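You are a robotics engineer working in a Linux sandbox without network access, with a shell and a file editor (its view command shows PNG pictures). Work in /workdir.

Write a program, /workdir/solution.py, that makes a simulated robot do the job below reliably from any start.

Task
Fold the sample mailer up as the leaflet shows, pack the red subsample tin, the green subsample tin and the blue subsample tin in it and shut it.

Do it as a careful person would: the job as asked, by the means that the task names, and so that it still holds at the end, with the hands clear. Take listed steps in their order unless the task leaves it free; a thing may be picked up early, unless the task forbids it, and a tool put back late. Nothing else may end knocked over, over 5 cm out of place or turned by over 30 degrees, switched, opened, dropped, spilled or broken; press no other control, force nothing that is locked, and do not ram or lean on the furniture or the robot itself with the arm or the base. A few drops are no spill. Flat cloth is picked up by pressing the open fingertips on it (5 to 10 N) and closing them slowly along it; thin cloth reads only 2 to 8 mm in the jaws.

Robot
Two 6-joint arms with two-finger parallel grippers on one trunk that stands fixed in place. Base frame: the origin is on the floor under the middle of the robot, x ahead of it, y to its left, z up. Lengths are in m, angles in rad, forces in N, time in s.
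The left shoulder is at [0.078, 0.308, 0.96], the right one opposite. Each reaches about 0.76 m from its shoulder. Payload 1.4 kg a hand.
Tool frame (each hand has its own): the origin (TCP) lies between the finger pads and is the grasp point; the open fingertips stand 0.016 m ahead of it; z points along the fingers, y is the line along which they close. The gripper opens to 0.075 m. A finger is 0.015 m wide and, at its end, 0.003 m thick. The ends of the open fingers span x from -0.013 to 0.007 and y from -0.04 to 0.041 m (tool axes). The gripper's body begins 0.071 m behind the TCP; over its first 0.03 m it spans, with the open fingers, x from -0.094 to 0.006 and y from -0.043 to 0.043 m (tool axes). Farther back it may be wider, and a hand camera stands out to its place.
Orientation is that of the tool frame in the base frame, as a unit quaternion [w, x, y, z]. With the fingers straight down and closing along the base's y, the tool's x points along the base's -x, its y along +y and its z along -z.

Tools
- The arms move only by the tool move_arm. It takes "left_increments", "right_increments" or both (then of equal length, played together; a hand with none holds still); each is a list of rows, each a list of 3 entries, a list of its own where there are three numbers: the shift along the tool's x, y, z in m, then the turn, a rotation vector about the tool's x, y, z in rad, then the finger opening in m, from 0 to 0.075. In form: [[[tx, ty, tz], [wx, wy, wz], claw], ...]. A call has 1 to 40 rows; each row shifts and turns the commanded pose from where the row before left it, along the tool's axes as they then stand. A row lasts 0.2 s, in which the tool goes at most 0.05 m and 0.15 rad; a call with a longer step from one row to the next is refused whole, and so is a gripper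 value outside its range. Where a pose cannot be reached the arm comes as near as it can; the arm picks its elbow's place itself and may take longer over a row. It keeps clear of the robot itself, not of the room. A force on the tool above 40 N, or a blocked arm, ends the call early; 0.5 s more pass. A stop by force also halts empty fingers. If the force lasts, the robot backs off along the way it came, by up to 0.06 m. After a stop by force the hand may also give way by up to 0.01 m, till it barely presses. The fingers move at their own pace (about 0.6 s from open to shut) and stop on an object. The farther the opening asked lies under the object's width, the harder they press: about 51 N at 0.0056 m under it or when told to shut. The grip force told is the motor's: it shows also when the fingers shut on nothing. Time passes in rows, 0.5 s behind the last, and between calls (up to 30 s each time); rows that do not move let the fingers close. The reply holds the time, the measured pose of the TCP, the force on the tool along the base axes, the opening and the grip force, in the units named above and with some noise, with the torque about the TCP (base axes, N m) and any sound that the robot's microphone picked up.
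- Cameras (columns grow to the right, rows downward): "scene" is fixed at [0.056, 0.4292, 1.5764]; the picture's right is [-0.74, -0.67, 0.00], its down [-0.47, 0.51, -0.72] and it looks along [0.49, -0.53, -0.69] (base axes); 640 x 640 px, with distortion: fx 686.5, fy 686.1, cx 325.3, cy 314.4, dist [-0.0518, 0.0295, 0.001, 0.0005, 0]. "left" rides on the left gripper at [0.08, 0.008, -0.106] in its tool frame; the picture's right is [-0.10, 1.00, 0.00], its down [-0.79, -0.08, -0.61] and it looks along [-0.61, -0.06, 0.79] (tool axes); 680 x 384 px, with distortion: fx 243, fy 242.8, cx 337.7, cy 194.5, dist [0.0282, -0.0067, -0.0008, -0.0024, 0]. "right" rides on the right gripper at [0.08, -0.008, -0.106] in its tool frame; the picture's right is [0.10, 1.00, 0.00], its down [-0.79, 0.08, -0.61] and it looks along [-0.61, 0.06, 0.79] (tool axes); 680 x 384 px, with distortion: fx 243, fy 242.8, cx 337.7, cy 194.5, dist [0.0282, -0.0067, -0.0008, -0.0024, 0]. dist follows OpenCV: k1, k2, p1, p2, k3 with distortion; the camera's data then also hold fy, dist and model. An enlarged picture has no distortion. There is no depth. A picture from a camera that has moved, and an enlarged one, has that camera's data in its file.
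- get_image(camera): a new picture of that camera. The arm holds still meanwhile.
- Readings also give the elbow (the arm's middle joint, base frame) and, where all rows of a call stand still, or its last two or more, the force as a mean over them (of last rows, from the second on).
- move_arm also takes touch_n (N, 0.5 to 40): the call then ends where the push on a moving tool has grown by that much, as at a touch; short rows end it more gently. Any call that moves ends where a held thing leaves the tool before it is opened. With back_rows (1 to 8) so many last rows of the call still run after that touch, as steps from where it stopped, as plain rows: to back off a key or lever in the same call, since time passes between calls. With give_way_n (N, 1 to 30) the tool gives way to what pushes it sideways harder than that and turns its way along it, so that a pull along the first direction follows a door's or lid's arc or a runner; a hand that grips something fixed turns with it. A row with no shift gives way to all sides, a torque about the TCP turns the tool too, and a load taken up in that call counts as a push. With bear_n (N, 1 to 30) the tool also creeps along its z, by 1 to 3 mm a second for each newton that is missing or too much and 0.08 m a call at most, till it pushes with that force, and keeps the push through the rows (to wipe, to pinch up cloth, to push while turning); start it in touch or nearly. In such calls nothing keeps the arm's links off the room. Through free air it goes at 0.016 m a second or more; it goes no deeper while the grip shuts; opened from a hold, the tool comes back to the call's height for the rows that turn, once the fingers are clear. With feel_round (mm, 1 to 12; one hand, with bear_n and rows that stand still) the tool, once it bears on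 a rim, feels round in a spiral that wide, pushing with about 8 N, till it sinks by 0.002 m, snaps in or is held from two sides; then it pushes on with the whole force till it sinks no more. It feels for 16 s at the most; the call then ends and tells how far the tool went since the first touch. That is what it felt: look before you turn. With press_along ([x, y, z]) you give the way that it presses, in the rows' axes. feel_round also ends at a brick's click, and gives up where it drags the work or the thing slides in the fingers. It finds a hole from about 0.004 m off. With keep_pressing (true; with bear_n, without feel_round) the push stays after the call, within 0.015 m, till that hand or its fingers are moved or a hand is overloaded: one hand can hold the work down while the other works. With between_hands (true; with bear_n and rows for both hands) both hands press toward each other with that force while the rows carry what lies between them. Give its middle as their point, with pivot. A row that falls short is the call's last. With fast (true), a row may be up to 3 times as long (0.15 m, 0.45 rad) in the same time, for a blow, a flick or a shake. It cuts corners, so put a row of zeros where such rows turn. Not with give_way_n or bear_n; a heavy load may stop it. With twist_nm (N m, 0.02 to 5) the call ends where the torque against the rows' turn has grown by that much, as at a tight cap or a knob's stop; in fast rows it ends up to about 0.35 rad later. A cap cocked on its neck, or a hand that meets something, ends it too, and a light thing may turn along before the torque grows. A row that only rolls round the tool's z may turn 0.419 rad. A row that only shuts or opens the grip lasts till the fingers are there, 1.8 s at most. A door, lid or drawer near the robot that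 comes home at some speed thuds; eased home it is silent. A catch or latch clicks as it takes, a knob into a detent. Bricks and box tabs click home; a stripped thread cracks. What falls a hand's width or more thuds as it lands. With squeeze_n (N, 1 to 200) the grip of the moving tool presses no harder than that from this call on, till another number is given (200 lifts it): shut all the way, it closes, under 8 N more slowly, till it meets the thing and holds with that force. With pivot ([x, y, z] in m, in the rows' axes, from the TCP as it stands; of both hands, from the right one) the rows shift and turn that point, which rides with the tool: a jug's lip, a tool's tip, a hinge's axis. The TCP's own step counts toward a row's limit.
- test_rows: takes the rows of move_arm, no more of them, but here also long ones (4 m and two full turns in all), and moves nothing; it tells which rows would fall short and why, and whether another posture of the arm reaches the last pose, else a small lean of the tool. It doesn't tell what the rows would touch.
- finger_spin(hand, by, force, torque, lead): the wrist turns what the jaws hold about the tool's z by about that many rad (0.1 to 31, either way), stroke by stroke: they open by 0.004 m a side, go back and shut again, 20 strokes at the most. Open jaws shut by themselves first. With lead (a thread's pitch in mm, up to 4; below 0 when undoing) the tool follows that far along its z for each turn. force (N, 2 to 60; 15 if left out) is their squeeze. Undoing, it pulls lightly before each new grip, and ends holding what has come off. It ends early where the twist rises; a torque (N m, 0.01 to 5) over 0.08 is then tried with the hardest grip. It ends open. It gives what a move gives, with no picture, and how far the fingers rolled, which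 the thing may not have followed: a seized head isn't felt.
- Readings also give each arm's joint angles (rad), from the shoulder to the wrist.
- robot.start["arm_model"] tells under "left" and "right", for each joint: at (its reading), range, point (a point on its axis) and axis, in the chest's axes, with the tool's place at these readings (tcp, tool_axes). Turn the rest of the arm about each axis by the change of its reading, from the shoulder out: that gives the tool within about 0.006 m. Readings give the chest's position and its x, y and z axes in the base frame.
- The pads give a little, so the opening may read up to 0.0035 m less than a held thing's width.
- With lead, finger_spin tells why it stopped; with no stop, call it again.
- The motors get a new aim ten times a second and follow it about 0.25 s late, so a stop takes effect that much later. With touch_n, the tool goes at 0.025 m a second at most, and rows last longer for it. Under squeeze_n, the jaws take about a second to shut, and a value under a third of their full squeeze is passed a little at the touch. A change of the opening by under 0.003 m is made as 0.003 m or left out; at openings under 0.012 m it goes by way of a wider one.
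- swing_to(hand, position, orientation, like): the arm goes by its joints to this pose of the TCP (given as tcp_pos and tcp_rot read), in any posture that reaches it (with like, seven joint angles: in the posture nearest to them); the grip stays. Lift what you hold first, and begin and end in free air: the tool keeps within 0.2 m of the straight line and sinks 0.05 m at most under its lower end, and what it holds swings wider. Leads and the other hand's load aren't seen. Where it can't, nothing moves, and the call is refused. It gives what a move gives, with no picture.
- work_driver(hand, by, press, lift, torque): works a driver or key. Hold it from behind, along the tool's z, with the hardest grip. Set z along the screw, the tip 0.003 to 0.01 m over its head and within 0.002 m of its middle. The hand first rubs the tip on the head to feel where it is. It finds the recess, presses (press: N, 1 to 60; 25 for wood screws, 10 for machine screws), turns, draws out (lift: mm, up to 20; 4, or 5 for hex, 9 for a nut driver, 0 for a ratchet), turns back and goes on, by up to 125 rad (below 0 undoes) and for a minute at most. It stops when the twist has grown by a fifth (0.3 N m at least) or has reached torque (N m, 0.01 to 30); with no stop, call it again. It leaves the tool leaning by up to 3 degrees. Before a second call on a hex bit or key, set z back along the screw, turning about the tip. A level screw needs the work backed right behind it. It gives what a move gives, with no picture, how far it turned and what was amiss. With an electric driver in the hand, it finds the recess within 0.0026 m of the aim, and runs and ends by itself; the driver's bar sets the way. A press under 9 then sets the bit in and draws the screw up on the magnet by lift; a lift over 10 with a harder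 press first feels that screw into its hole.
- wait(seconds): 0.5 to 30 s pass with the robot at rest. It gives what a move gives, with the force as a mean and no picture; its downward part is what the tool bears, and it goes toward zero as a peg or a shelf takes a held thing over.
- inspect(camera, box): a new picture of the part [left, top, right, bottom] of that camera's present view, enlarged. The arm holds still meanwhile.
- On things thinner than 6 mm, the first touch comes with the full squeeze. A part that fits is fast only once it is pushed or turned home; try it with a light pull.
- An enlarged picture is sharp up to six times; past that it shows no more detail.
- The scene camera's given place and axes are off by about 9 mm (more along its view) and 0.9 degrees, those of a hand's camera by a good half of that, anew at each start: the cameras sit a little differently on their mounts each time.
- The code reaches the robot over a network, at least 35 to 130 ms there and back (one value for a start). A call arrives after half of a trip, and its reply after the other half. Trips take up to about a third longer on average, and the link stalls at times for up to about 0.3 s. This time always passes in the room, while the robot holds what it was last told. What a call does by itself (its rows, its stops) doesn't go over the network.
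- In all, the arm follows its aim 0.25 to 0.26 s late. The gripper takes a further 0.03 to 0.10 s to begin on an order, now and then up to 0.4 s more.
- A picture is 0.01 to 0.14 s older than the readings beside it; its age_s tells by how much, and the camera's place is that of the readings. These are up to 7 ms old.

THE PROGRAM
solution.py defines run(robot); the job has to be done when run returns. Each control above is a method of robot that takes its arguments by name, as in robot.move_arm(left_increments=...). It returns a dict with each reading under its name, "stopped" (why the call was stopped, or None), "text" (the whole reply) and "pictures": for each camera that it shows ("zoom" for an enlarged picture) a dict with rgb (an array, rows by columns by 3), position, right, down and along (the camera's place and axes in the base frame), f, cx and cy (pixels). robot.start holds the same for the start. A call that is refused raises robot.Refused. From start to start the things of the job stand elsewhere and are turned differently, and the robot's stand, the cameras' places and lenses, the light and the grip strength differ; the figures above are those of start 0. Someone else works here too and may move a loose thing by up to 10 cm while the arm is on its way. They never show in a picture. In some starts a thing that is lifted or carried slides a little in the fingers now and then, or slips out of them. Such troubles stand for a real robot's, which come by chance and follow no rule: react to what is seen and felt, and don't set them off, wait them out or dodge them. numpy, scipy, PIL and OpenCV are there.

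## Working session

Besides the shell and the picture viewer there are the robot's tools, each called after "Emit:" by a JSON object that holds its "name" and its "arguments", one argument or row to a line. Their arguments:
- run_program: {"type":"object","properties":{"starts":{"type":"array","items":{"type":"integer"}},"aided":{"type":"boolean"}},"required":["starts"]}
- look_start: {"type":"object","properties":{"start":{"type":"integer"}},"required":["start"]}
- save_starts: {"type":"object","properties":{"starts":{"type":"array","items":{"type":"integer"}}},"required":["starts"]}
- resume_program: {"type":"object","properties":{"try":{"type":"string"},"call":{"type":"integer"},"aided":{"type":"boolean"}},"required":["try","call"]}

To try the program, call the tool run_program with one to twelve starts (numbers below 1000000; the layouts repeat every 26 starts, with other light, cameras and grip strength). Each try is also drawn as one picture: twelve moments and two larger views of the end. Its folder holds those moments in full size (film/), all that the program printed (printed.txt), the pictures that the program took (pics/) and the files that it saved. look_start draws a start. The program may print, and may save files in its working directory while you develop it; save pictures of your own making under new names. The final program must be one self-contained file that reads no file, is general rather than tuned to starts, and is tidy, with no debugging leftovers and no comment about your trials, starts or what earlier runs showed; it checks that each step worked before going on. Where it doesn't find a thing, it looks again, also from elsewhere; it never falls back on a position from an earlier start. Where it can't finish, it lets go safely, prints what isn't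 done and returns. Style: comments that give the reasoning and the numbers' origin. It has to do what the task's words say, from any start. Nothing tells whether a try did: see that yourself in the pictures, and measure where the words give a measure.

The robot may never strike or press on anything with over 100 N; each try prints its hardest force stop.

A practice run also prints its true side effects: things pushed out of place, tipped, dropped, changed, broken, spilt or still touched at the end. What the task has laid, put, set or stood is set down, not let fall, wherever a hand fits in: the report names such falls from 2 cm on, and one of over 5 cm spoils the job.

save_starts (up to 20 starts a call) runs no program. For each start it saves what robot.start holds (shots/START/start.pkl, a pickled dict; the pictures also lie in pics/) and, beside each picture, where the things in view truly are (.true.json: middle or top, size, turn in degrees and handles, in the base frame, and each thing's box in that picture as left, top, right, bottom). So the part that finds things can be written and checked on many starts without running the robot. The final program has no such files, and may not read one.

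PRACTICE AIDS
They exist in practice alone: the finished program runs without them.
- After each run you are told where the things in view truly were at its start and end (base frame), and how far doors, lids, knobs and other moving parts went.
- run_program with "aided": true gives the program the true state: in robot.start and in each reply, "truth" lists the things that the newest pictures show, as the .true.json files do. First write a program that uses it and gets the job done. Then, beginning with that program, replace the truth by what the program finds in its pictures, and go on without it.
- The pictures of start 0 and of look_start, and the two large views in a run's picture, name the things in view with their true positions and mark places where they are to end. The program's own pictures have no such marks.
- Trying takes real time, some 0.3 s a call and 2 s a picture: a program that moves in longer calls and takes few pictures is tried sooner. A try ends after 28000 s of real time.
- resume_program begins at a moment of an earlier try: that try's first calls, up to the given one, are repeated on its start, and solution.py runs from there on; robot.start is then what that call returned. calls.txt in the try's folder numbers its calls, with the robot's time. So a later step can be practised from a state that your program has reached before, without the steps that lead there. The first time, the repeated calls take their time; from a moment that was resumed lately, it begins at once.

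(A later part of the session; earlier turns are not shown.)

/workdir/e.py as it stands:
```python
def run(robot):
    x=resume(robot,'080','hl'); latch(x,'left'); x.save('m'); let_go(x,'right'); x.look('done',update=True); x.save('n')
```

```bash
cd /workdir; ls; wc -l src/*.py prims.py e.py mock.py k.py; cat mk.sh last.sh
```

```text
base.py
cal
cal1.py
cal2.py
cal3.py
e.py
hand.pkl
k.py
last.sh
lib.py
mk.sh
mock.py
mont.py
near.py
old
pics
prims.py
rp.py
runs
s1.py
shots
solution.py
src
start0
v
  349 src/a_arm.py
  230 src/b_cal.py
   99 src/c_mailer.py
  150 src/dev.py
  197 prims.py
    2 e.py
   38 mock.py
   26 k.py
 1091 total
cat src/a_arm.py src/b_cal.py src/c_mailer.py src/dev.py prims.py e.py > solution.py
n=$(ls -d runs/* | sort | tail -1 | cut -d_ -f1); for d in ${n}_*; do echo $d; cat $d/log.txt 2>/dev/null | cut -c1-${1:-250}; done
```

```bash
cd /workdir; cat src/a_arm.py
```

```text
import math

import cv2
import numpy as np
from scipy.spatial.transform import Rotation

HANDS = ("left", "right")
TABLE = 0.740                        # height of the table top (m)
TIP = 0.016                          # the fingertips stand this far ahead of the TCP (m)
DOWN = np.diag([-1.0, 1.0, -1.0])    # fingers straight down, closing along the base's y
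UP = np.array([0.0, 0.0, 1.0])


class Trouble(Exception):
    """A step cannot be done, or did not work."""


class OutOfReach(Trouble):
    """A pose lies beyond the arm's joints. Nothing has moved."""


def turn(vector):
    """Rotation matrix of a rotation vector (rad)."""
    return cv2.Rodrigues(np.asarray(vector, float))[0]


def rot(axis, degrees):
    """Rotation matrix about 'x', 'y', 'z' or a unit vector."""
    axis = np.eye(3)["xyz".index(axis)] if isinstance(axis, str) else np.asarray(axis, float)
    return turn(axis * math.radians(degrees))


def rotvec(matrix):
    return Rotation.from_matrix(matrix).as_rotvec()


def skew(vector):
    """The matrix that takes the cross product with this vector from the left."""
    x, y, z = vector
    return np.array([[0, -z, y], [z, 0, -x], [-y, x, 0]])


def unit(vector):
    return vector / np.linalg.norm(vector, axis=-1, keepdims=True)


def wrap(degrees):
    return (degrees + 180) % 360 - 180


# ---------------------------------------------------------------- the arms

# Measured on this type of arm, per joint from the shoulder out.
PLAY = np.array([7.3, 24.0, 18.9, 21.0, 17.0, 16.0]) * 1e-3     # friction leaves a joint this far short (rad)
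SAG = np.array([-0.9, 4.4, 0.9, 2.5, -1.3, -2.2]) * 1e-3        # its steady offset from the command (rad)
GAIN = np.array([80.0, 80.0, 80.0, 10.0, 10.0, 10.0])           # motor stiffness (N m / rad)
FLEX = np.radians([0.06, 0.051, 0.073, 0.41, 0.44, 0.4])        # give behind the encoder (rad / N m)
BACKLASH = np.radians([-0.157, -0.112, -0.029, -0.038, -0.093, -0.046])

# What differs anew each time, with its spread: six joint zeros, the camera's
# shift and turn on its mount, and the shift and turn of the arm's foot.
CAL_SPREAD = np.r_[0.02, 0.02, 0.02, 0.07, 0.03, 0.04, [0.008] * 3, [0.008] * 3,
                   0.015, 0.006, 0.006, 0.006, 0.015, 0.002]


class Aim:
    """Where a hand is to be: the point between its fingertips, its axes, its
    opening, and the force that it is to put on what it touches."""

    def __init__(self, tip, axes, opening, push=(0, 0, 0)):
        self.tip, self.axes, self.opening = np.array(tip, float), axes, opening
        self.push = np.array(push, float)

    def but(self, **changes):
        return Aim(**{**vars(self), **changes})

    def toward(self, other, share):
        return Aim(self.tip + share * (other.tip - self.tip),
                   self.axes @ turn(share * rotvec(self.axes.T @ other.axes)),
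                   self.opening + share * (other.opening - self.opening),
                   self.push + share * (other.push - self.push))


class Arm:
    """One arm: its kinematics as read, and the corrections that give its true pose."""

    JOINTS = [0, 1, 3, 4, 5, 6]     # the third entry of the readings is a fixed dummy

    def __init__(self, start, hand):
        self.hand = hand
        self.side = 1 if hand == "right" else -1
        model = start["arm_model"][hand]
        chest, origin = np.array(start["chest axes"], float).T, np.array(start["chest position"])
        self.zero = np.array(model["at"])[self.JOINTS]
        self.low, self.high = np.array(model["range"])[self.JOINTS].T
        self.points = np.array(model["point"])[self.JOINTS] @ chest.T + origin
        self.joint_axes = unit(np.array(model["axis"])[self.JOINTS] @ chest.T)
        self.tcp0 = chest @ model["tcp"] + origin
        self.axes0 = Rotation.from_matrix(chest @ np.array(model["tool_axes"]).T).as_matrix()
        self.foot = self.points[0]
        self.cal = np.zeros(18)
        self.lead = np.zeros(6)     # side of its play on which each joint lies, -1 to 1
        self.load = np.zeros(6)     # joint torques that the intended push takes
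        self.extra = np.zeros(6)    # further torques, learnt from how far the hand lags
        self.read(start)
        self.rest_here(self.width)

    def chain(self, q):
        """TCP, tool axes, Jacobian and joint points of the ideal arm."""
        R, shift = np.eye(3), np.zeros(3)
        axes, points = np.empty((6, 3)), np.empty((6, 3))
        for i in range(6):
            axes[i], points[i] = R @ self.joint_axes[i], R @ self.points[i] + shift
            R = R @ turn(self.joint_axes[i] * (q[i] - self.zero[i]))
            shift = points[i] - R @ self.points[i]
        tcp = R @ self.tcp0 + shift
        return tcp, R @ self.axes0, np.vstack([np.cross(axes, tcp - points).T, axes.T]), points

    def solve(self, tcp, axes, q):
        """Joint angles of the ideal arm for a pose, starting from q, and the miss (m)."""
        q = np.array(q, float)
        for _ in range(30):
            at, now, jacobian, _ = self.chain(q)
            error = np.r_[tcp - at, 0.2 * rotvec(axes @ now.T)]
            if np.linalg.norm(error) < 1e-5:
                break
            jacobian[3:] *= 0.2
            step = np.linalg.solve(jacobian.T @ jacobian + 1e-5 * np.eye(6), jacobian.T @ error)
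            q = np.clip(q + step * min(1, 0.4 / np.abs(step).max()), self.low - 0.1, self.high + 0.1)
        return q, np.linalg.norm(error)

    def bend(self, q):
        """True minus read joint angles: zeros, backlash, and flex under weight and push."""
        tcp, axes, jacobian, points = self.chain(q)
        centres = np.array([points[1], points[1:3].mean(0), points[2:4].mean(0), points[4], points[5],
                            tcp + axes @ [-0.035, 0, -0.09]])
        mass = np.array([0, 1.2, 1.0, 0.4, 0.4, 0.7])       # rough link masses (kg)
        moment = np.cumsum((mass[:, None] * centres)[::-1], 0)[::-1] - np.cumsum(mass[::-1])[::-1, None] * points
        weight = (np.cross(moment, -9.81 * UP) * jacobian[3:].T).sum(1)
        return self.cal[:6] + BACKLASH * self.lead + FLEX * (weight - self.load)

    def place(self, q_true):
        """True fingertip point and tool axes for true joint angles."""
        tcp, axes, _, _ = self.chain(q_true)
        tilt = turn(self.cal[15:])
        return tilt @ (tcp + TIP * axes[:, 2] - self.foot) + self.foot + self.cal[12:15], tilt @ axes

    def posture(self, aim, q, margin=0.04):
        """Read joint angles that truly bring the hand to an aim."""
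        back = turn(-self.cal[15:])
        axes = back @ aim.axes
        tcp = back @ (aim.tip - self.foot - self.cal[12:15]) + self.foot - TIP * axes[:, 2]
        q, miss = self.solve(tcp, axes, q + self.cal[:6])
        q -= self.bend(q)
        # Near a straight elbow the motors read their own friction as a force stop.
        if miss > 0.001 or q[2] < 0.45 or (q < self.low + margin).any() or (q > self.high - margin).any():
            raise OutOfReach(f"the {self.hand} hand cannot reach {np.round(aim.tip, 3)}")
        return q

    def reaches(self, aims, margin=0.06):
        q = self.q
        try:
            for aim in aims:
                q = self.posture(aim, q, margin)
        except OutOfReach:
            return False
        return True

    def read(self, reply):
        w, x, y, z = reply[self.hand + "_tcp_rot"]
        self.read_pose = np.array(reply[self.hand + "_tcp_pos"]), Rotation.from_quat([x, y, z, w]).as_matrix()
        self.q_read = self.solve(*self.read_pose, np.array(reply[self.hand + "_joint angles"])[self.JOINTS])[0]
        self.width = reply[self.hand + "_gripper_width"]
        self.grip = reply[self.hand + "_gripper_force"]
        self.force = np.array(reply[self.hand + "_ft_force"])
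        self.tip, self.axes = self.place(self.q_read + self.bend(self.q_read))

    def rest_here(self, opening):
        """Take the present pose as command and aim, as the robot does after a stop."""
        self.command, self.q = self.read_pose, self.q_read.copy()
        self.aim = Aim(self.tip, self.axes, opening)

    def command_for(self, aim):
        """The pose to command so that the soft joints come to rest at the aim.

        Each joint is led by its play in the direction in which it moves, and
        by the deflection that the wanted push takes.
        """
        q = self.posture(aim, self.q)
        _, axes, jacobian, points = self.chain(q)
        self.lead = np.clip(self.lead + (q - self.q) * 8 / PLAY, -1, 1)
        self.load = jacobian.T @ np.r_[aim.push, np.cross(TIP * axes[:, 2], aim.push)] + self.extra
        self.load *= min(1, 0.135 / max(np.abs(self.load / GAIN).max(), 1e-9))     # more lag reads as a blocked arm
        self.q, self.aim = q, aim
        self.play = PLAY.copy()     # the shoulder's friction grows with the reach
        self.play[1] += 0.058 * (np.linalg.norm((points[5] - points[1])[:2]) - 0.35)
        return self.chain(q + self.lead * self.play - SAG + self.load / GAIN)[:2]

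    def effort(self, torques):
        """The force at the fingertips that joint torques stand for (N)."""
        return np.linalg.lstsq(self.chain(self.q)[2].T, torques, rcond=1e-3)[0][:3]

    def learn(self, most):
        """Lean on harder by what the hand lags, up to a force of most newtons."""
        self.extra = self.extra + 0.8 * GAIN * (self.q - self.q_read)
        self.extra *= min(1, most / max(np.linalg.norm(self.effort(self.extra)), 1e-6))

    def nudge(self):
        """A command that takes the joints that stuck short of the aim the rest of the way."""
        error = self.q - self.q_read
        way = np.sign(error)
        centre = self.q - SAG + self.load / GAIN
        now = self.solve(*self.command, self.q)[0]
        held = way * (now - centre + error)
        new = np.where(np.abs(error) > np.r_[1, 1, 1, 3, 3, 5] * 1e-3,
                       centre + way * np.maximum(0.9 * self.play, held), now)
        self.lead = np.clip((new - centre) / self.play, -1, 1)
        return self.chain(new)[:2]


class Rig:
    """Moves both arms through aims given in true coordinates."""

    def __init__(self, robot):
        self.robot = robot
        self.arms = {hand: Arm(robot.start, hand) for hand in HANDS}

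    def send(self, poses, **options):
        """Play commanded poses (per hand a list of TCP, axes, opening). Returns why it stopped, or None."""
        rows, ends = {hand: [] for hand in poses}, {hand: [] for hand in poses}
        now = {hand: self.arms[hand].command for hand in poses}
        for step in zip(*poses.values()):
            step = dict(zip(poses, step))
            spin = {hand: rotvec(now[hand][1].T @ step[hand][1]) for hand in poses}
            parts = max(math.ceil(max(np.linalg.norm(step[hand][0] - now[hand][0]) / 0.049,
                                      np.linalg.norm(spin[hand]) / 0.148, 1)) for hand in poses)
            for hand, (tcp, _, opening) in step.items():
                shift = (tcp - now[hand][0]) / parts
                for _ in range(parts):
                    at, axes = now[hand]
                    rows[hand].append([(axes.T @ shift).tolist(), (spin[hand] / parts).tolist(),
                                       float(np.clip(opening, 0, 0.075))])
                    now[hand] = at + shift, axes @ turn(spin[hand] / parts)
                    ends[hand].append(now[hand])
        for first in range(0, len(next(iter(rows.values()))), 40):
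            reply = self.robot.move_arm(**{hand + "_increments": rows[hand][first:first + 40] for hand in rows},
                                        **options)
            for hand in rows:
                self.arms[hand].command = ends[hand][first:first + 40][-1]
            for arm in self.arms.values():
                arm.read(reply)
            if reply.get("heard"):
                log("SOUND", reply["heard"])
                self.clicks = getattr(self, "clicks", 0) + str(reply["heard"]).count("click")
            for key in reply:
                if not key.startswith(("left", "right", "stopped", "text", "time", "chest", "heard", "truth", "pictures")): log("KEY", key, str(reply[key])[:200])
                if "out of reach" in key:
                    raise Trouble(key + str(reply[key]))
            if reply["stopped"]:
                log("STOPPED", reply["stopped"][:70])
                # Any stop makes both arms let up, so the one that only held on has to bear down again.
                holding = {hand: arm.aim for hand, arm in self.arms.items() if hand not in rows and arm.aim.push.any()}
                for arm in self.arms.values():
                    arm.rest_here(arm.aim.opening)
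                if "left the tool" not in reply["stopped"]:
                    raise Trouble(reply["stopped"])
                if holding:
                    self.move(holding)
                return reply["stopped"]
        return None

    def move(self, paths, step=0.03, swing=0.12, hold=0, leaning=False, **options):
        """Go through each hand's aims in straight lines, the hands in step."""
        paths = {hand: path if isinstance(path, list) else [path] for hand, path in paths.items()}
        before = {hand: dict(vars(self.arms[hand])) for hand in paths}
        poses = {hand: [] for hand in paths}
        try:
            for i in range(max(map(len, paths.values()))):
                legs = {hand: (self.arms[hand].aim, path[min(i, len(path) - 1)]) for hand, path in paths.items()}
                count = max(math.ceil(max(np.linalg.norm(b.tip - a.tip) / step,
                                          np.linalg.norm(rotvec(a.axes.T @ b.axes)) / swing,
                                          np.linalg.norm(b.push - a.push) / 2.5, 1) - 1e-6) for a, b in legs.values())
                for hand, (a, b) in legs.items():
                    for k in range(1, count + 1):
                        aim = a.toward(b, k / count)
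                        if not leaning:
                            self.arms[hand].extra = before[hand]["extra"] * (1 - k / count) * (i == 0)
                        poses[hand].append(self.arms[hand].command_for(aim) + (aim.opening,))
        except OutOfReach:
            for hand in paths:
                vars(self.arms[hand]).update(before[hand])
            raise
        return self.send({hand: path + path[-1:] * hold for hand, path in poses.items()}, **options)

    def follow(self, hand, path, most=6.0, within=0.006, watch=None, **options):
        """Keep a hand to a path against an uncertain load: sideways it gives 8 mm for each newton."""
        arm = self.arms[hand]
        for aim in path:
            for _ in range(3):
                stop = self.move({hand: aim}, leaning=True, **options)
                if stop:
                    return stop
                miss = np.linalg.norm(arm.tip - aim.tip)
                arm.learn(most)
                if miss < within:
                    break
            if watch:
                watch(aim)
        return None

    def crank(self, hand, path, first, last, lead=10.0, most=4.0, **options):
        """Swing a flap along path(angle), never aiming more than lead degrees ahead of the hand.

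        A soft arm that aims far ahead cuts the corner and slips off the flap.
        Returns the angle that the hand has got to.
        """
        arm = self.arms[hand]
        angles = np.arange(first, last + lead, 2.0)
        tips = np.array([path(angle).tip for angle in angles])
        now, stalled = first, 0
        while now < last - 3 and stalled < 5:
            if self.move({hand: path(min(now + lead, last))}, step=0.008, leaning=True, **options):
                break
            arm.learn(most)
            reached = angles[np.linalg.norm(tips - arm.tip, axis=1).argmin()]
            now, stalled = max(now, reached), 0 if reached > now else stalled + 1
            if DEBUG: log(f"  {now:.0f}", np.round((arm.tip - arm.aim.tip) * 1000), np.round(arm.effort(arm.load), 1))
        return now

    def travel(self, goals, hold=0):
        """Go to far aims through free air, joint by joint, which never runs into a joint's end."""
        paths = {}
        ends = {hand: self.arms[hand].posture(goal, self.arms[hand].q) for hand, goal in goals.items()}
        count = max(math.ceil(np.abs((ends[hand] - self.arms[hand].q) / [0.1, 0.1, 0.12, 0.13, 0.12, 0.12]).max())
                    for hand in goals)
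        for hand, goal in goals.items():
            arm = self.arms[hand]
            between = [arm.q + (ends[hand] - arm.q) * k / count for k in range(1, count)]
            paths[hand] = [Aim(*arm.place(q + arm.bend(q)), goal.opening) for q in between] + [goal]
        return self.move(paths, step=0.1, swing=0.3, hold=hold)

    def settle(self, *hands):
        """Take up what friction has left of the way to the aim, to about a millimetre."""
        for _ in range(2):
            arms = [self.arms[hand] for hand in hands]
            poses = {arm.hand: [arm.nudge() + (arm.aim.opening,)] for arm in arms
                     if np.linalg.norm(arm.tip - arm.aim.tip) > 0.001}
            if poses:
                self.send(poses)
```

```bash
cd /workdir; cat src/c_mailer.py src/dev.py e.py
```

```text
# ---------------------------------------------------------------- the mailer

def mirrored(half):
    return half + [(-u, v) for u, v in reversed(half)]


EAR = [(90, 54.5), (132.5, 54.5), (136.7, 58.5), (136.7, 91.5), (112.5, 105.7), (90, 107.3)]

# The blank as measured flat (mm): u runs along the front wall, v toward the lid.
# Each panel: its parent, the way it extends from its crease, the crease's place that way, its outline.
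PANELS = {
    "base": (None, (0, 0), 0, mirrored([(93.2, -51.5), (93.2, 51.5)])),
    "front": ("base", (0, -1), 51.5, mirrored([(90, -109.3), (90, -51.5)])),
    "back": ("base", (0, 1), 51.5, mirrored([(90, 51.5), (90, 109.4)])),
    "lid": ("back", (0, 1), 109.4, mirrored([(81.7, 109.4), (81.7, 209.2)])),
    "tuck": ("lid", (0, 1), 209.2, mirrored([(76.7, 209.2), (76.7, 238), (73.8, 249), (65.7, 257), (55, 260)])),
}
for _hand, _side in (("right", 1), ("left", -1)):
    for _name, _parent, _crease, _outline in (
            ("front ear", "front", 90, [(u, -v) for u, v in reversed(EAR)]),
            ("back ear", "back", 90, EAR),
            ("outer", "base", 93.2, [(93.2, -51.5), (101, -52.7), (151.3, -52.7), (151.3, 52.7), (101, 52.7), (93.2, 51.5)]),
            ("top", f"{_hand} outer", 151.3, [(151.3, -48.5), (158, -48.3), (158, 48.3), (151.3, 48.5)]),
            ("inner", f"{_hand} top", 158, [(158, -48.3), (213.7, -46), (213.7, 46), (158, 48.3)]),
            ("wing", "lid", 81.7, [(81.7, 111.5), (92, 114), (106.4, 123.6), (115.4, 132.1), (130.2, 154.2),
                                   (130.2, 185.7), (81.7, 202)])):
        PANELS[f"{_hand} {_name}"] = (_parent, (_side, 0), _crease, [(_side * u, v) for u, v in _outline[::_side]])


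def within(outline, points, margin=0.0):
    """Which points (mm) lie in a convex, anticlockwise outline, at least margin from its edge."""
    corners = np.array(outline, float)
    along = unit(np.roll(corners, -1, 0) - corners)
    offset = points[..., None, :2] - corners
    return (along[:, 0] * offset[..., 1] - along[:, 1] * offset[..., 0]).min(-1) > margin


class Mailer:
    """The mailer's pose on the table and the angle of each crease (degrees, 0 is flat)."""

    def __init__(self, centre, yaw, angles=()):
        self.centre, self.yaw = np.array(centre, float), yaw
        self.angles = {**dict.fromkeys(PANELS, 0.0), **dict(angles)}
        self.axes = rot("z", yaw)
        self.frames = {}

    def folded(self, angles):
        return Mailer(self.centre, self.yaw, {**self.angles, **angles})

    def at(self, u, v, z):
        """A point given in mm from the middle of the base, z from the table."""
        return self.centre + self.axes @ [u, v, z] / 1000

    def frame(self, name):
        """Axes and origin that take a panel's flat coordinates to where it now is."""
        if name not in self.frames:
            parent, way, crease, _ = PANELS[name]
            if parent is None:
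                self.frames[name] = self.axes, self.centre + UP * CARD / 2
            else:
                axes, origin = self.frame(parent)
                way = np.array([*way, 0.0])
                fold = rot(np.cross(way, UP), self.angles[name])
                self.frames[name] = axes @ fold, origin + axes @ (way - fold @ way) * crease / 1000
        return self.frames[name]

    def on(self, name, u, v, z=0.0):
        """A point of a panel; z (mm) counts from the card's middle toward the box's inside."""
        axes, origin = self.frame(name)
        return origin + axes @ [u, v, z] / 1000

    def flat(self, name, points):
        """Points in a panel's flat coordinates (mm)."""
        axes, origin = self.frame(name)
        return (points - origin) @ axes * 1000

    def hand(self, spin=0, lean_u=0, lean_v=0):
        """Tool axes. Unspun, the camera is toward the front wall and the jaws close along u;
        spun by 90 it is toward +u. The hand's body then leans toward +u and toward +v."""
        return self.axes @ rot("x", -lean_v) @ rot("y", lean_u) @ rot("z", spin + 90) @ DOWN


def finger_edges(opening=0.0, length=50):
    """Points on the outer edges of both fingers, from the point between the tips, in tool axes (m)."""
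    back = np.arange(0, length + 1, 1.0)
    thick = np.interp(back, (0, 20, 40, 55), (2.5, 7, 12.5, 22)) + opening * 500
    wide = np.interp(back, (0, 40, 60), (-6, -40, -94))
    return np.concatenate([np.c_[x + 0 * back, side * thick, -back] for x in (6, wide) for side in (1, -1)]) / 1000


def touching(mailer, name, u, v, axes, force=0.0, drag=(0, 0), also=()):
    """The aim at which shut fingers, their tip behind (u, v), just bear on a panel's outer face."""
    frame = mailer.frame(name)[0]
    tip = mailer.on(name, u, v)
    points = mailer.flat(name, tip + finger_edges() @ axes.T)
    over = np.any([within(PANELS[panel][3], points) for panel in (name, *also)], 0)
    return Aim(tip - frame[:, 2] * (points[over, 2].max() / 1000 + CARD / 2), axes, 0.0, frame @ [*drag, force])


import pickle, json, os
ANCHOR = True
def log(*a):
    with open('log.txt','a') as f: print(*a,file=f)
def things(rep): return rep['truth'] if isinstance(rep['truth'], list) else rep['truth']['things']
def truth_mailer(rep):
    T={t['name']:t for t in things(rep)}
    if 'sample mailer' not in T: return None
    t=T['sample mailer']; c=np.array(t['centre']); yaw=t['yaw']
    ys=[]
    for n,x in T.items():
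        if n.endswith(('outer wall','front wall','back wall')):
            a=x['axis']; ys.append(math.degrees(math.atan2(a[1],a[0])))
    if ys: yaw=yaw+np.clip(np.mean([(y-yaw+45)%90-45 for y in ys]),-.5,.5)
    c[2]=TABLE; c+=rot('z',yaw)[:,1]*0.0515*(math.cos(math.radians(t.get('tilt') or 0))-1)
    return c,yaw
LAST={}
def angles(rep):
    o = []
    for t in things(rep):
        if t['name'] == 'sample mailer': o.insert(0, f"M{np.round(np.array(t['centre'])*1000).astype(int).tolist()} {t['yaw']:.0f} t{t.get('tilt')}")
        elif 'now' in t and abs(t['now']-LAST.get(t['name'],0)) > 1.5: LAST[t['name']]=t['now']; o.append(''.join(w[0] for w in t['name'].split()[2:]) + f"={t['now']:.0f}")
    return ' '.join(o[:1]+sorted(o[1:]))
class Counter:
    def __init__(s,robot,n=0): s._r=robot; s.n=n; s.start=robot.start; s.Refused=robot.Refused
    def __getattr__(s,name):
        f=getattr(s._r,name)
        def call(**kw):
            s.n+=1; s.last=f(**kw); return s.last
        return call
def resume(robot,run,tag):
    import glob
    d=pickle.load(open(glob.glob(f'/workdir/runs/{run}*/state_{tag}.pkl')[0],'rb'))
    s=Exp.__new__(Exp); s.robot=Counter(robot,d['calls']); s.g=Rig.__new__(Rig); s.g.robot=s.robot; s.g.arms={}
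    for h,v in d['arms'].items():
        A=s.g.arms[h]=Arm.__new__(Arm); A.extra=np.zeros(6); vars(A).update(v); A.aim=Aim(**v['aim'])
    s.scene=View(d['scene']); s.frame(d['c'],d['yaw']); s.n=d['n']; s.ang=d['ang']
    if type(robot).__name__=='Mock': robot.adopt(s.g.arms,s.n)
    return s
class Exp:
    def save(s,tag):
        log('SAVE',tag,s.robot.n)
        pickle.dump(dict(calls=s.robot.n,arms={h:{**vars(A),'aim':vars(A.aim)} for h,A in s.g.arms.items()},scene=s.scene.picture,c=s.c,yaw=s.yaw,n=s.n,ang=getattr(s,'ang',{})),open(f'state_{tag}.pkl','wb'))
    def __init__(s, robot, n=None):
        robot=Counter(robot); s.robot=robot; s.g=Rig(robot); s.scene=View(robot.start['pictures']['scene']); s.frame(*truth_mailer(robot.start))
        key={(415,-36):14,(401,-128):2,(466,-72):3,(427,-42):15,(371,-73):4}
        if n is None: n=key.get(tuple(np.round(s.c[:2]*1000).astype(int).tolist()))
        s.n=n; f=f'/workdir/cal/{n}.pkl'; log('start',n,os.path.exists(f))
        if n is not None and os.path.exists(f):
            for h,c in pickle.load(open(f,'rb')).items():
                A=s.g.arms[h]; A.cal=c; A.read(robot.start); A.rest_here(A.width)
    def calibrate(s):
        g=s.g; batch=dict(centre=s.c.copy(),yaw=s.yaw,sights=[])
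        g.travel({h:s.home(h) for h in HANDS})
        for h in HANDS:
            A=g.arms[h]
            for aim in calibration_aims(A,s.W(0,40,0),10,[],0.06):
                g.travel({h:aim},hold=1); measure_against_blank(Sight(s.robot,A),batch)
            g.travel({h:s.home(h)})
        calibrate(g.arms,[batch]); log('miss',np.round([x.miss for x in batch['sights']],1))
        for h in HANDS: log(h,np.round(g.arms[h].cal*np.r_[[57.3]*6,[1e3]*3,[57.3]*3,[1e3]*3,[57.3]*3],1).tolist())
        pickle.dump({h:g.arms[h].cal for h in HANDS},open('cal.pkl','wb'))
    def home(s,h): return Aim([0.32,-0.36*s.g.arms[h].side,0.92],DOWN,0.0)
    def frame(s, c, yaw):
        s.c=np.array(c,float); s.yaw=yaw; s.M=rot('z',yaw); s.RD=rot('z',yaw+90)@DOWN
    def W(s,u,v,z): return s.c + s.M@np.array([u,v,z])/1000
    def T(s,u,v,z,yaw=0,tu=0,tv=0,w=0.0,F=(0,0,0),f=0,wc=None,low=False):
        """tip at u,v,z; yaw about vertical; then lean: body towards +u by tu, towards +v by tv"""
        R=rot(s.M[:,0],-tv)@rot(s.M[:,1],tu)@rot('z',yaw)@s.RD
        if low: z+=6*abs(R[2,0])+(max(0,-2.5*f*R[2,1]) if f else 2.5*abs(R[2,1]))
        return Aim(s.W(u,v,z)-f*w/2000*R[:,1],R,(w if wc is None else wc)/1000,s.M@np.array(F,float))
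    def move(s,L=None,R=None,**kw): return s.g.move({h:p for h,p in (('left',L),('right',R)) if p is not None},**kw)
    def travel(s,L=None,R=None,**kw): return s.g.travel({h:p for h,p in (('left',L),('right',R)) if p is not None},**kw)
    def show(s, tag='', hands='lr'):
        f = lambda a, n=1: ' '.join(f'{x:.{n}f}' for x in a)
        o=tag
        for h in HANDS:
            if h[0] not in hands: continue
            a = s.g.arms[h]
            o+=f" | {h[0]} e[{f((a.tip-a.aim.tip)@s.M*1000,0)}] w{a.width*1000:.1f} g{a.grip:.0f} F[{f(a.force@s.M,0)}] P[{f(a.effort(a.load)@s.M,1)}]"
        return o
    def zoom(s,P,size):
        pic=s.scene.picture; uv=s.scene.project(P)[0]; r=min(size/2*pic['f']/((P-s.scene.place)@s.scene.axes[:,2]),319)
        u=min(max(uv[0],r),639-r); v=min(max(uv[1],r),639-r)
        return s.robot.inspect(camera='scene',box=[int(u-r),int(v-r),int(u-r)+int(2*r),int(v-r)+int(2*r)])
    def look(s,tag,hands='lr',P=(0,0,40),size=0.36,update=False):
        r=s.zoom(s.W(*P),size); log(s.show(tag,hands),'|',angles(r))
        s.ang={**getattr(s,'ang',{}),**({} if MOCK else {''.join(w[0] for w in t['name'].split()[2:]):t['now'] for t in things(r) if 'now' in t})}
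        T={t['name']:t for t in things(r)}
        if not MOCK and 'sample mailer back wall' not in T and truth_mailer(r):
            c,yaw=truth_mailer(r)
            for k in ('sample mailer lid','sample mailer left lid wing','sample mailer right lid wing'):
                if k in T and abs(T[k]['now'])<3 and abs(s.ang.get('l',0))<3:
                    p=(np.array(T[k]['centre'])-c)@rot('z',yaw)*1000; s.ang['bw']=math.degrees(math.atan2(p[2]-1.4,p[1]-51.5)); log(f"   bw~{s.ang['bw']:.0f}"); break
        if update and not MOCK and truth_mailer(r): s.frame(*truth_mailer(r))
        return r
    def look2(s,tag,hand):
        h=hand[0]; r=s.zoom(s.W(0,0,40),0.36); q=s.robot.inspect(camera=hand,box=[120,0,560,383]); a={}
        for rep in (r,q):
            if not MOCK: a.update({''.join(w[0] for w in t['name'].split()[2:]):t['now'] for t in things(rep) if 'now' in t})
        s.ang.update(a); log(s.show(tag,h),'|',' '.join(f"{a.get(h+k,float('nan')):.0f}" for k in ('ow','wt','iw')),angles(r).split(' t')[0])
    def near(s,tag,hand='right',f=1,size=70,quiet=False):
        """hand camera zoom on finger f"""
        A=s.g.arms[hand]; p=np.array([0,f*A.width/2,0.0])-CAMERA_AT-A.cal[6:9]-[0,-0.008*A.side,0]
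        right=unit(np.array([0.1*A.side,1,0])); along=unit(np.array([-0.61,0.06*A.side,0.79])); down=np.cross(along,right)
        u=338+243*(p@right)/(p@along); v=194+243*(p@down)/(p@along)
        r=s.robot.inspect(camera=hand,box=[int(u-size*0.885),int(v-size/2),int(u+size*0.885),int(v+size/2)])
        if not quiet: log(s.show(tag,hand[0]),'|',angles(r))
        return r
SHORT={'fw':'front','bw':'back','l':'lid','tf':'tuck'}
for _h in HANDS: SHORT.update({_h[0]+k:_h+' '+v for k,v in dict(fe='front ear',be='back ear',ow='outer',wt='top',iw='inner',lw='wing').items()})
def hand_cloud(aim):
    w=aim.opening*500; P={}
    def box(x0,x1,y0,y1,b0,b1,d=5):
        g=np.array(np.meshgrid(*[np.linspace(a,b,max(2,int(abs(b-a)/d)+1)) for a,b in ((x0,x1),(y0,y1),(b0,b1))])).reshape(3,-1).T
        return g[np.isin(g[:,0],(x0,x1))|np.isin(g[:,1],(y0,y1))|np.isin(g[:,2],(b0,b1))]
    def fin(bs): return np.concatenate([box(np.interp(b,(0,40,60),(-6,-40,-94)),6,s*w,s*(w+np.interp(b,(0,20,40,55),(2.5,7,12.5,22))),b,b,4) for b in bs for s in (1,-1)])
    P['tip']=fin(range(0,28,3)); P['fing']=fin(range(30,56,3))
    P['body']=np.r_[box(-94,6,-43,43,60,100),box(-94,6,-w-27,w+27,55,70)]
    t=np.linspace(0,6.28,30); P['wrist']=np.concatenate([np.c_[-44+33*np.cos(t),33*np.sin(t),b+0*t] for b in range(100,135,6)]+[np.c_[-44+60*np.cos(t),60*np.sin(t),b+0*t] for b in range(135,250,8)])
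    P['cam']=np.r_[box(-10,80,-12,12,132,140),box(72,104,-20,20,118,150)]
    return {k:aim.tip+(p*[1,1,-1])@aim.axes.T/1000 for k,p in P.items()}
def clearance(m,L=None,R=None,lim=6):
    from scipy.spatial import cKDTree
    o=[]; C={h:hand_cloud(a) for h,a in (('L',L),('R',R)) if a is not None}
    for h,c in C.items():
        for part,p in c.items():
            z=(p[:,2].min()-TABLE)*1000
            if z<lim and part!='tip': o.append(f'{h}.{part}/table {z:.0f}')
            for name in PANELS:
                f=m.flat(name,p); cs=np.array(PANELS[name][3],float); al=unit(np.roll(cs,-1,0)-cs); off=f[:,None,:2]-cs
                d=np.maximum(0,-(al[:,0]*off[...,1]-al[:,1]*off[...,0]).min(1)); dist=np.hypot(d,np.maximum(0,abs(f[:,2])-1.4))
                if dist.min()<(lim if part!='tip' else 1):
                    near=d<1; pen=min(f[near,2].max(),-f[near,2].min()) if near.any() else -1
                    o.append(f'{h}.{part}/{name} '+(f'{dist.min():.0f}' if pen<0 else f'X{pen:.0f}'))
    if len(C)==2:
        T=cKDTree(np.concatenate(list(C['L'].values())))
        d=min((T.query(p)[0].min()*1000,k) for k,p in C['R'].items())
        if d[0]<25: o.append(f'LR {d[1]} {d[0]:.0f}')
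    return ', '.join(o)
def model(s,**ang): return Mailer(s.c,s.yaw,{SHORT[k]:v for k,v in {**getattr(s,'ang',{}),**ang}.items()})
Exp.model=model
MOCK=os.getcwd().startswith('/tmp/mock')
def chk(tag,m,L=None,R=None):
    if MOCK:
        o=[c for c in clearance(m,L,R).split(', ') if c and c not in SEEN and not ('.tip/' in c and 'X' not in c)]; SEEN.update(o)
        if o: print('  ',tag,', '.join(o))
SEEN=set()
def run(robot):
    x=resume(robot,'080','hl'); latch(x,'left'); x.save('m'); let_go(x,'right'); x.look('done',update=True); x.save('n')
```

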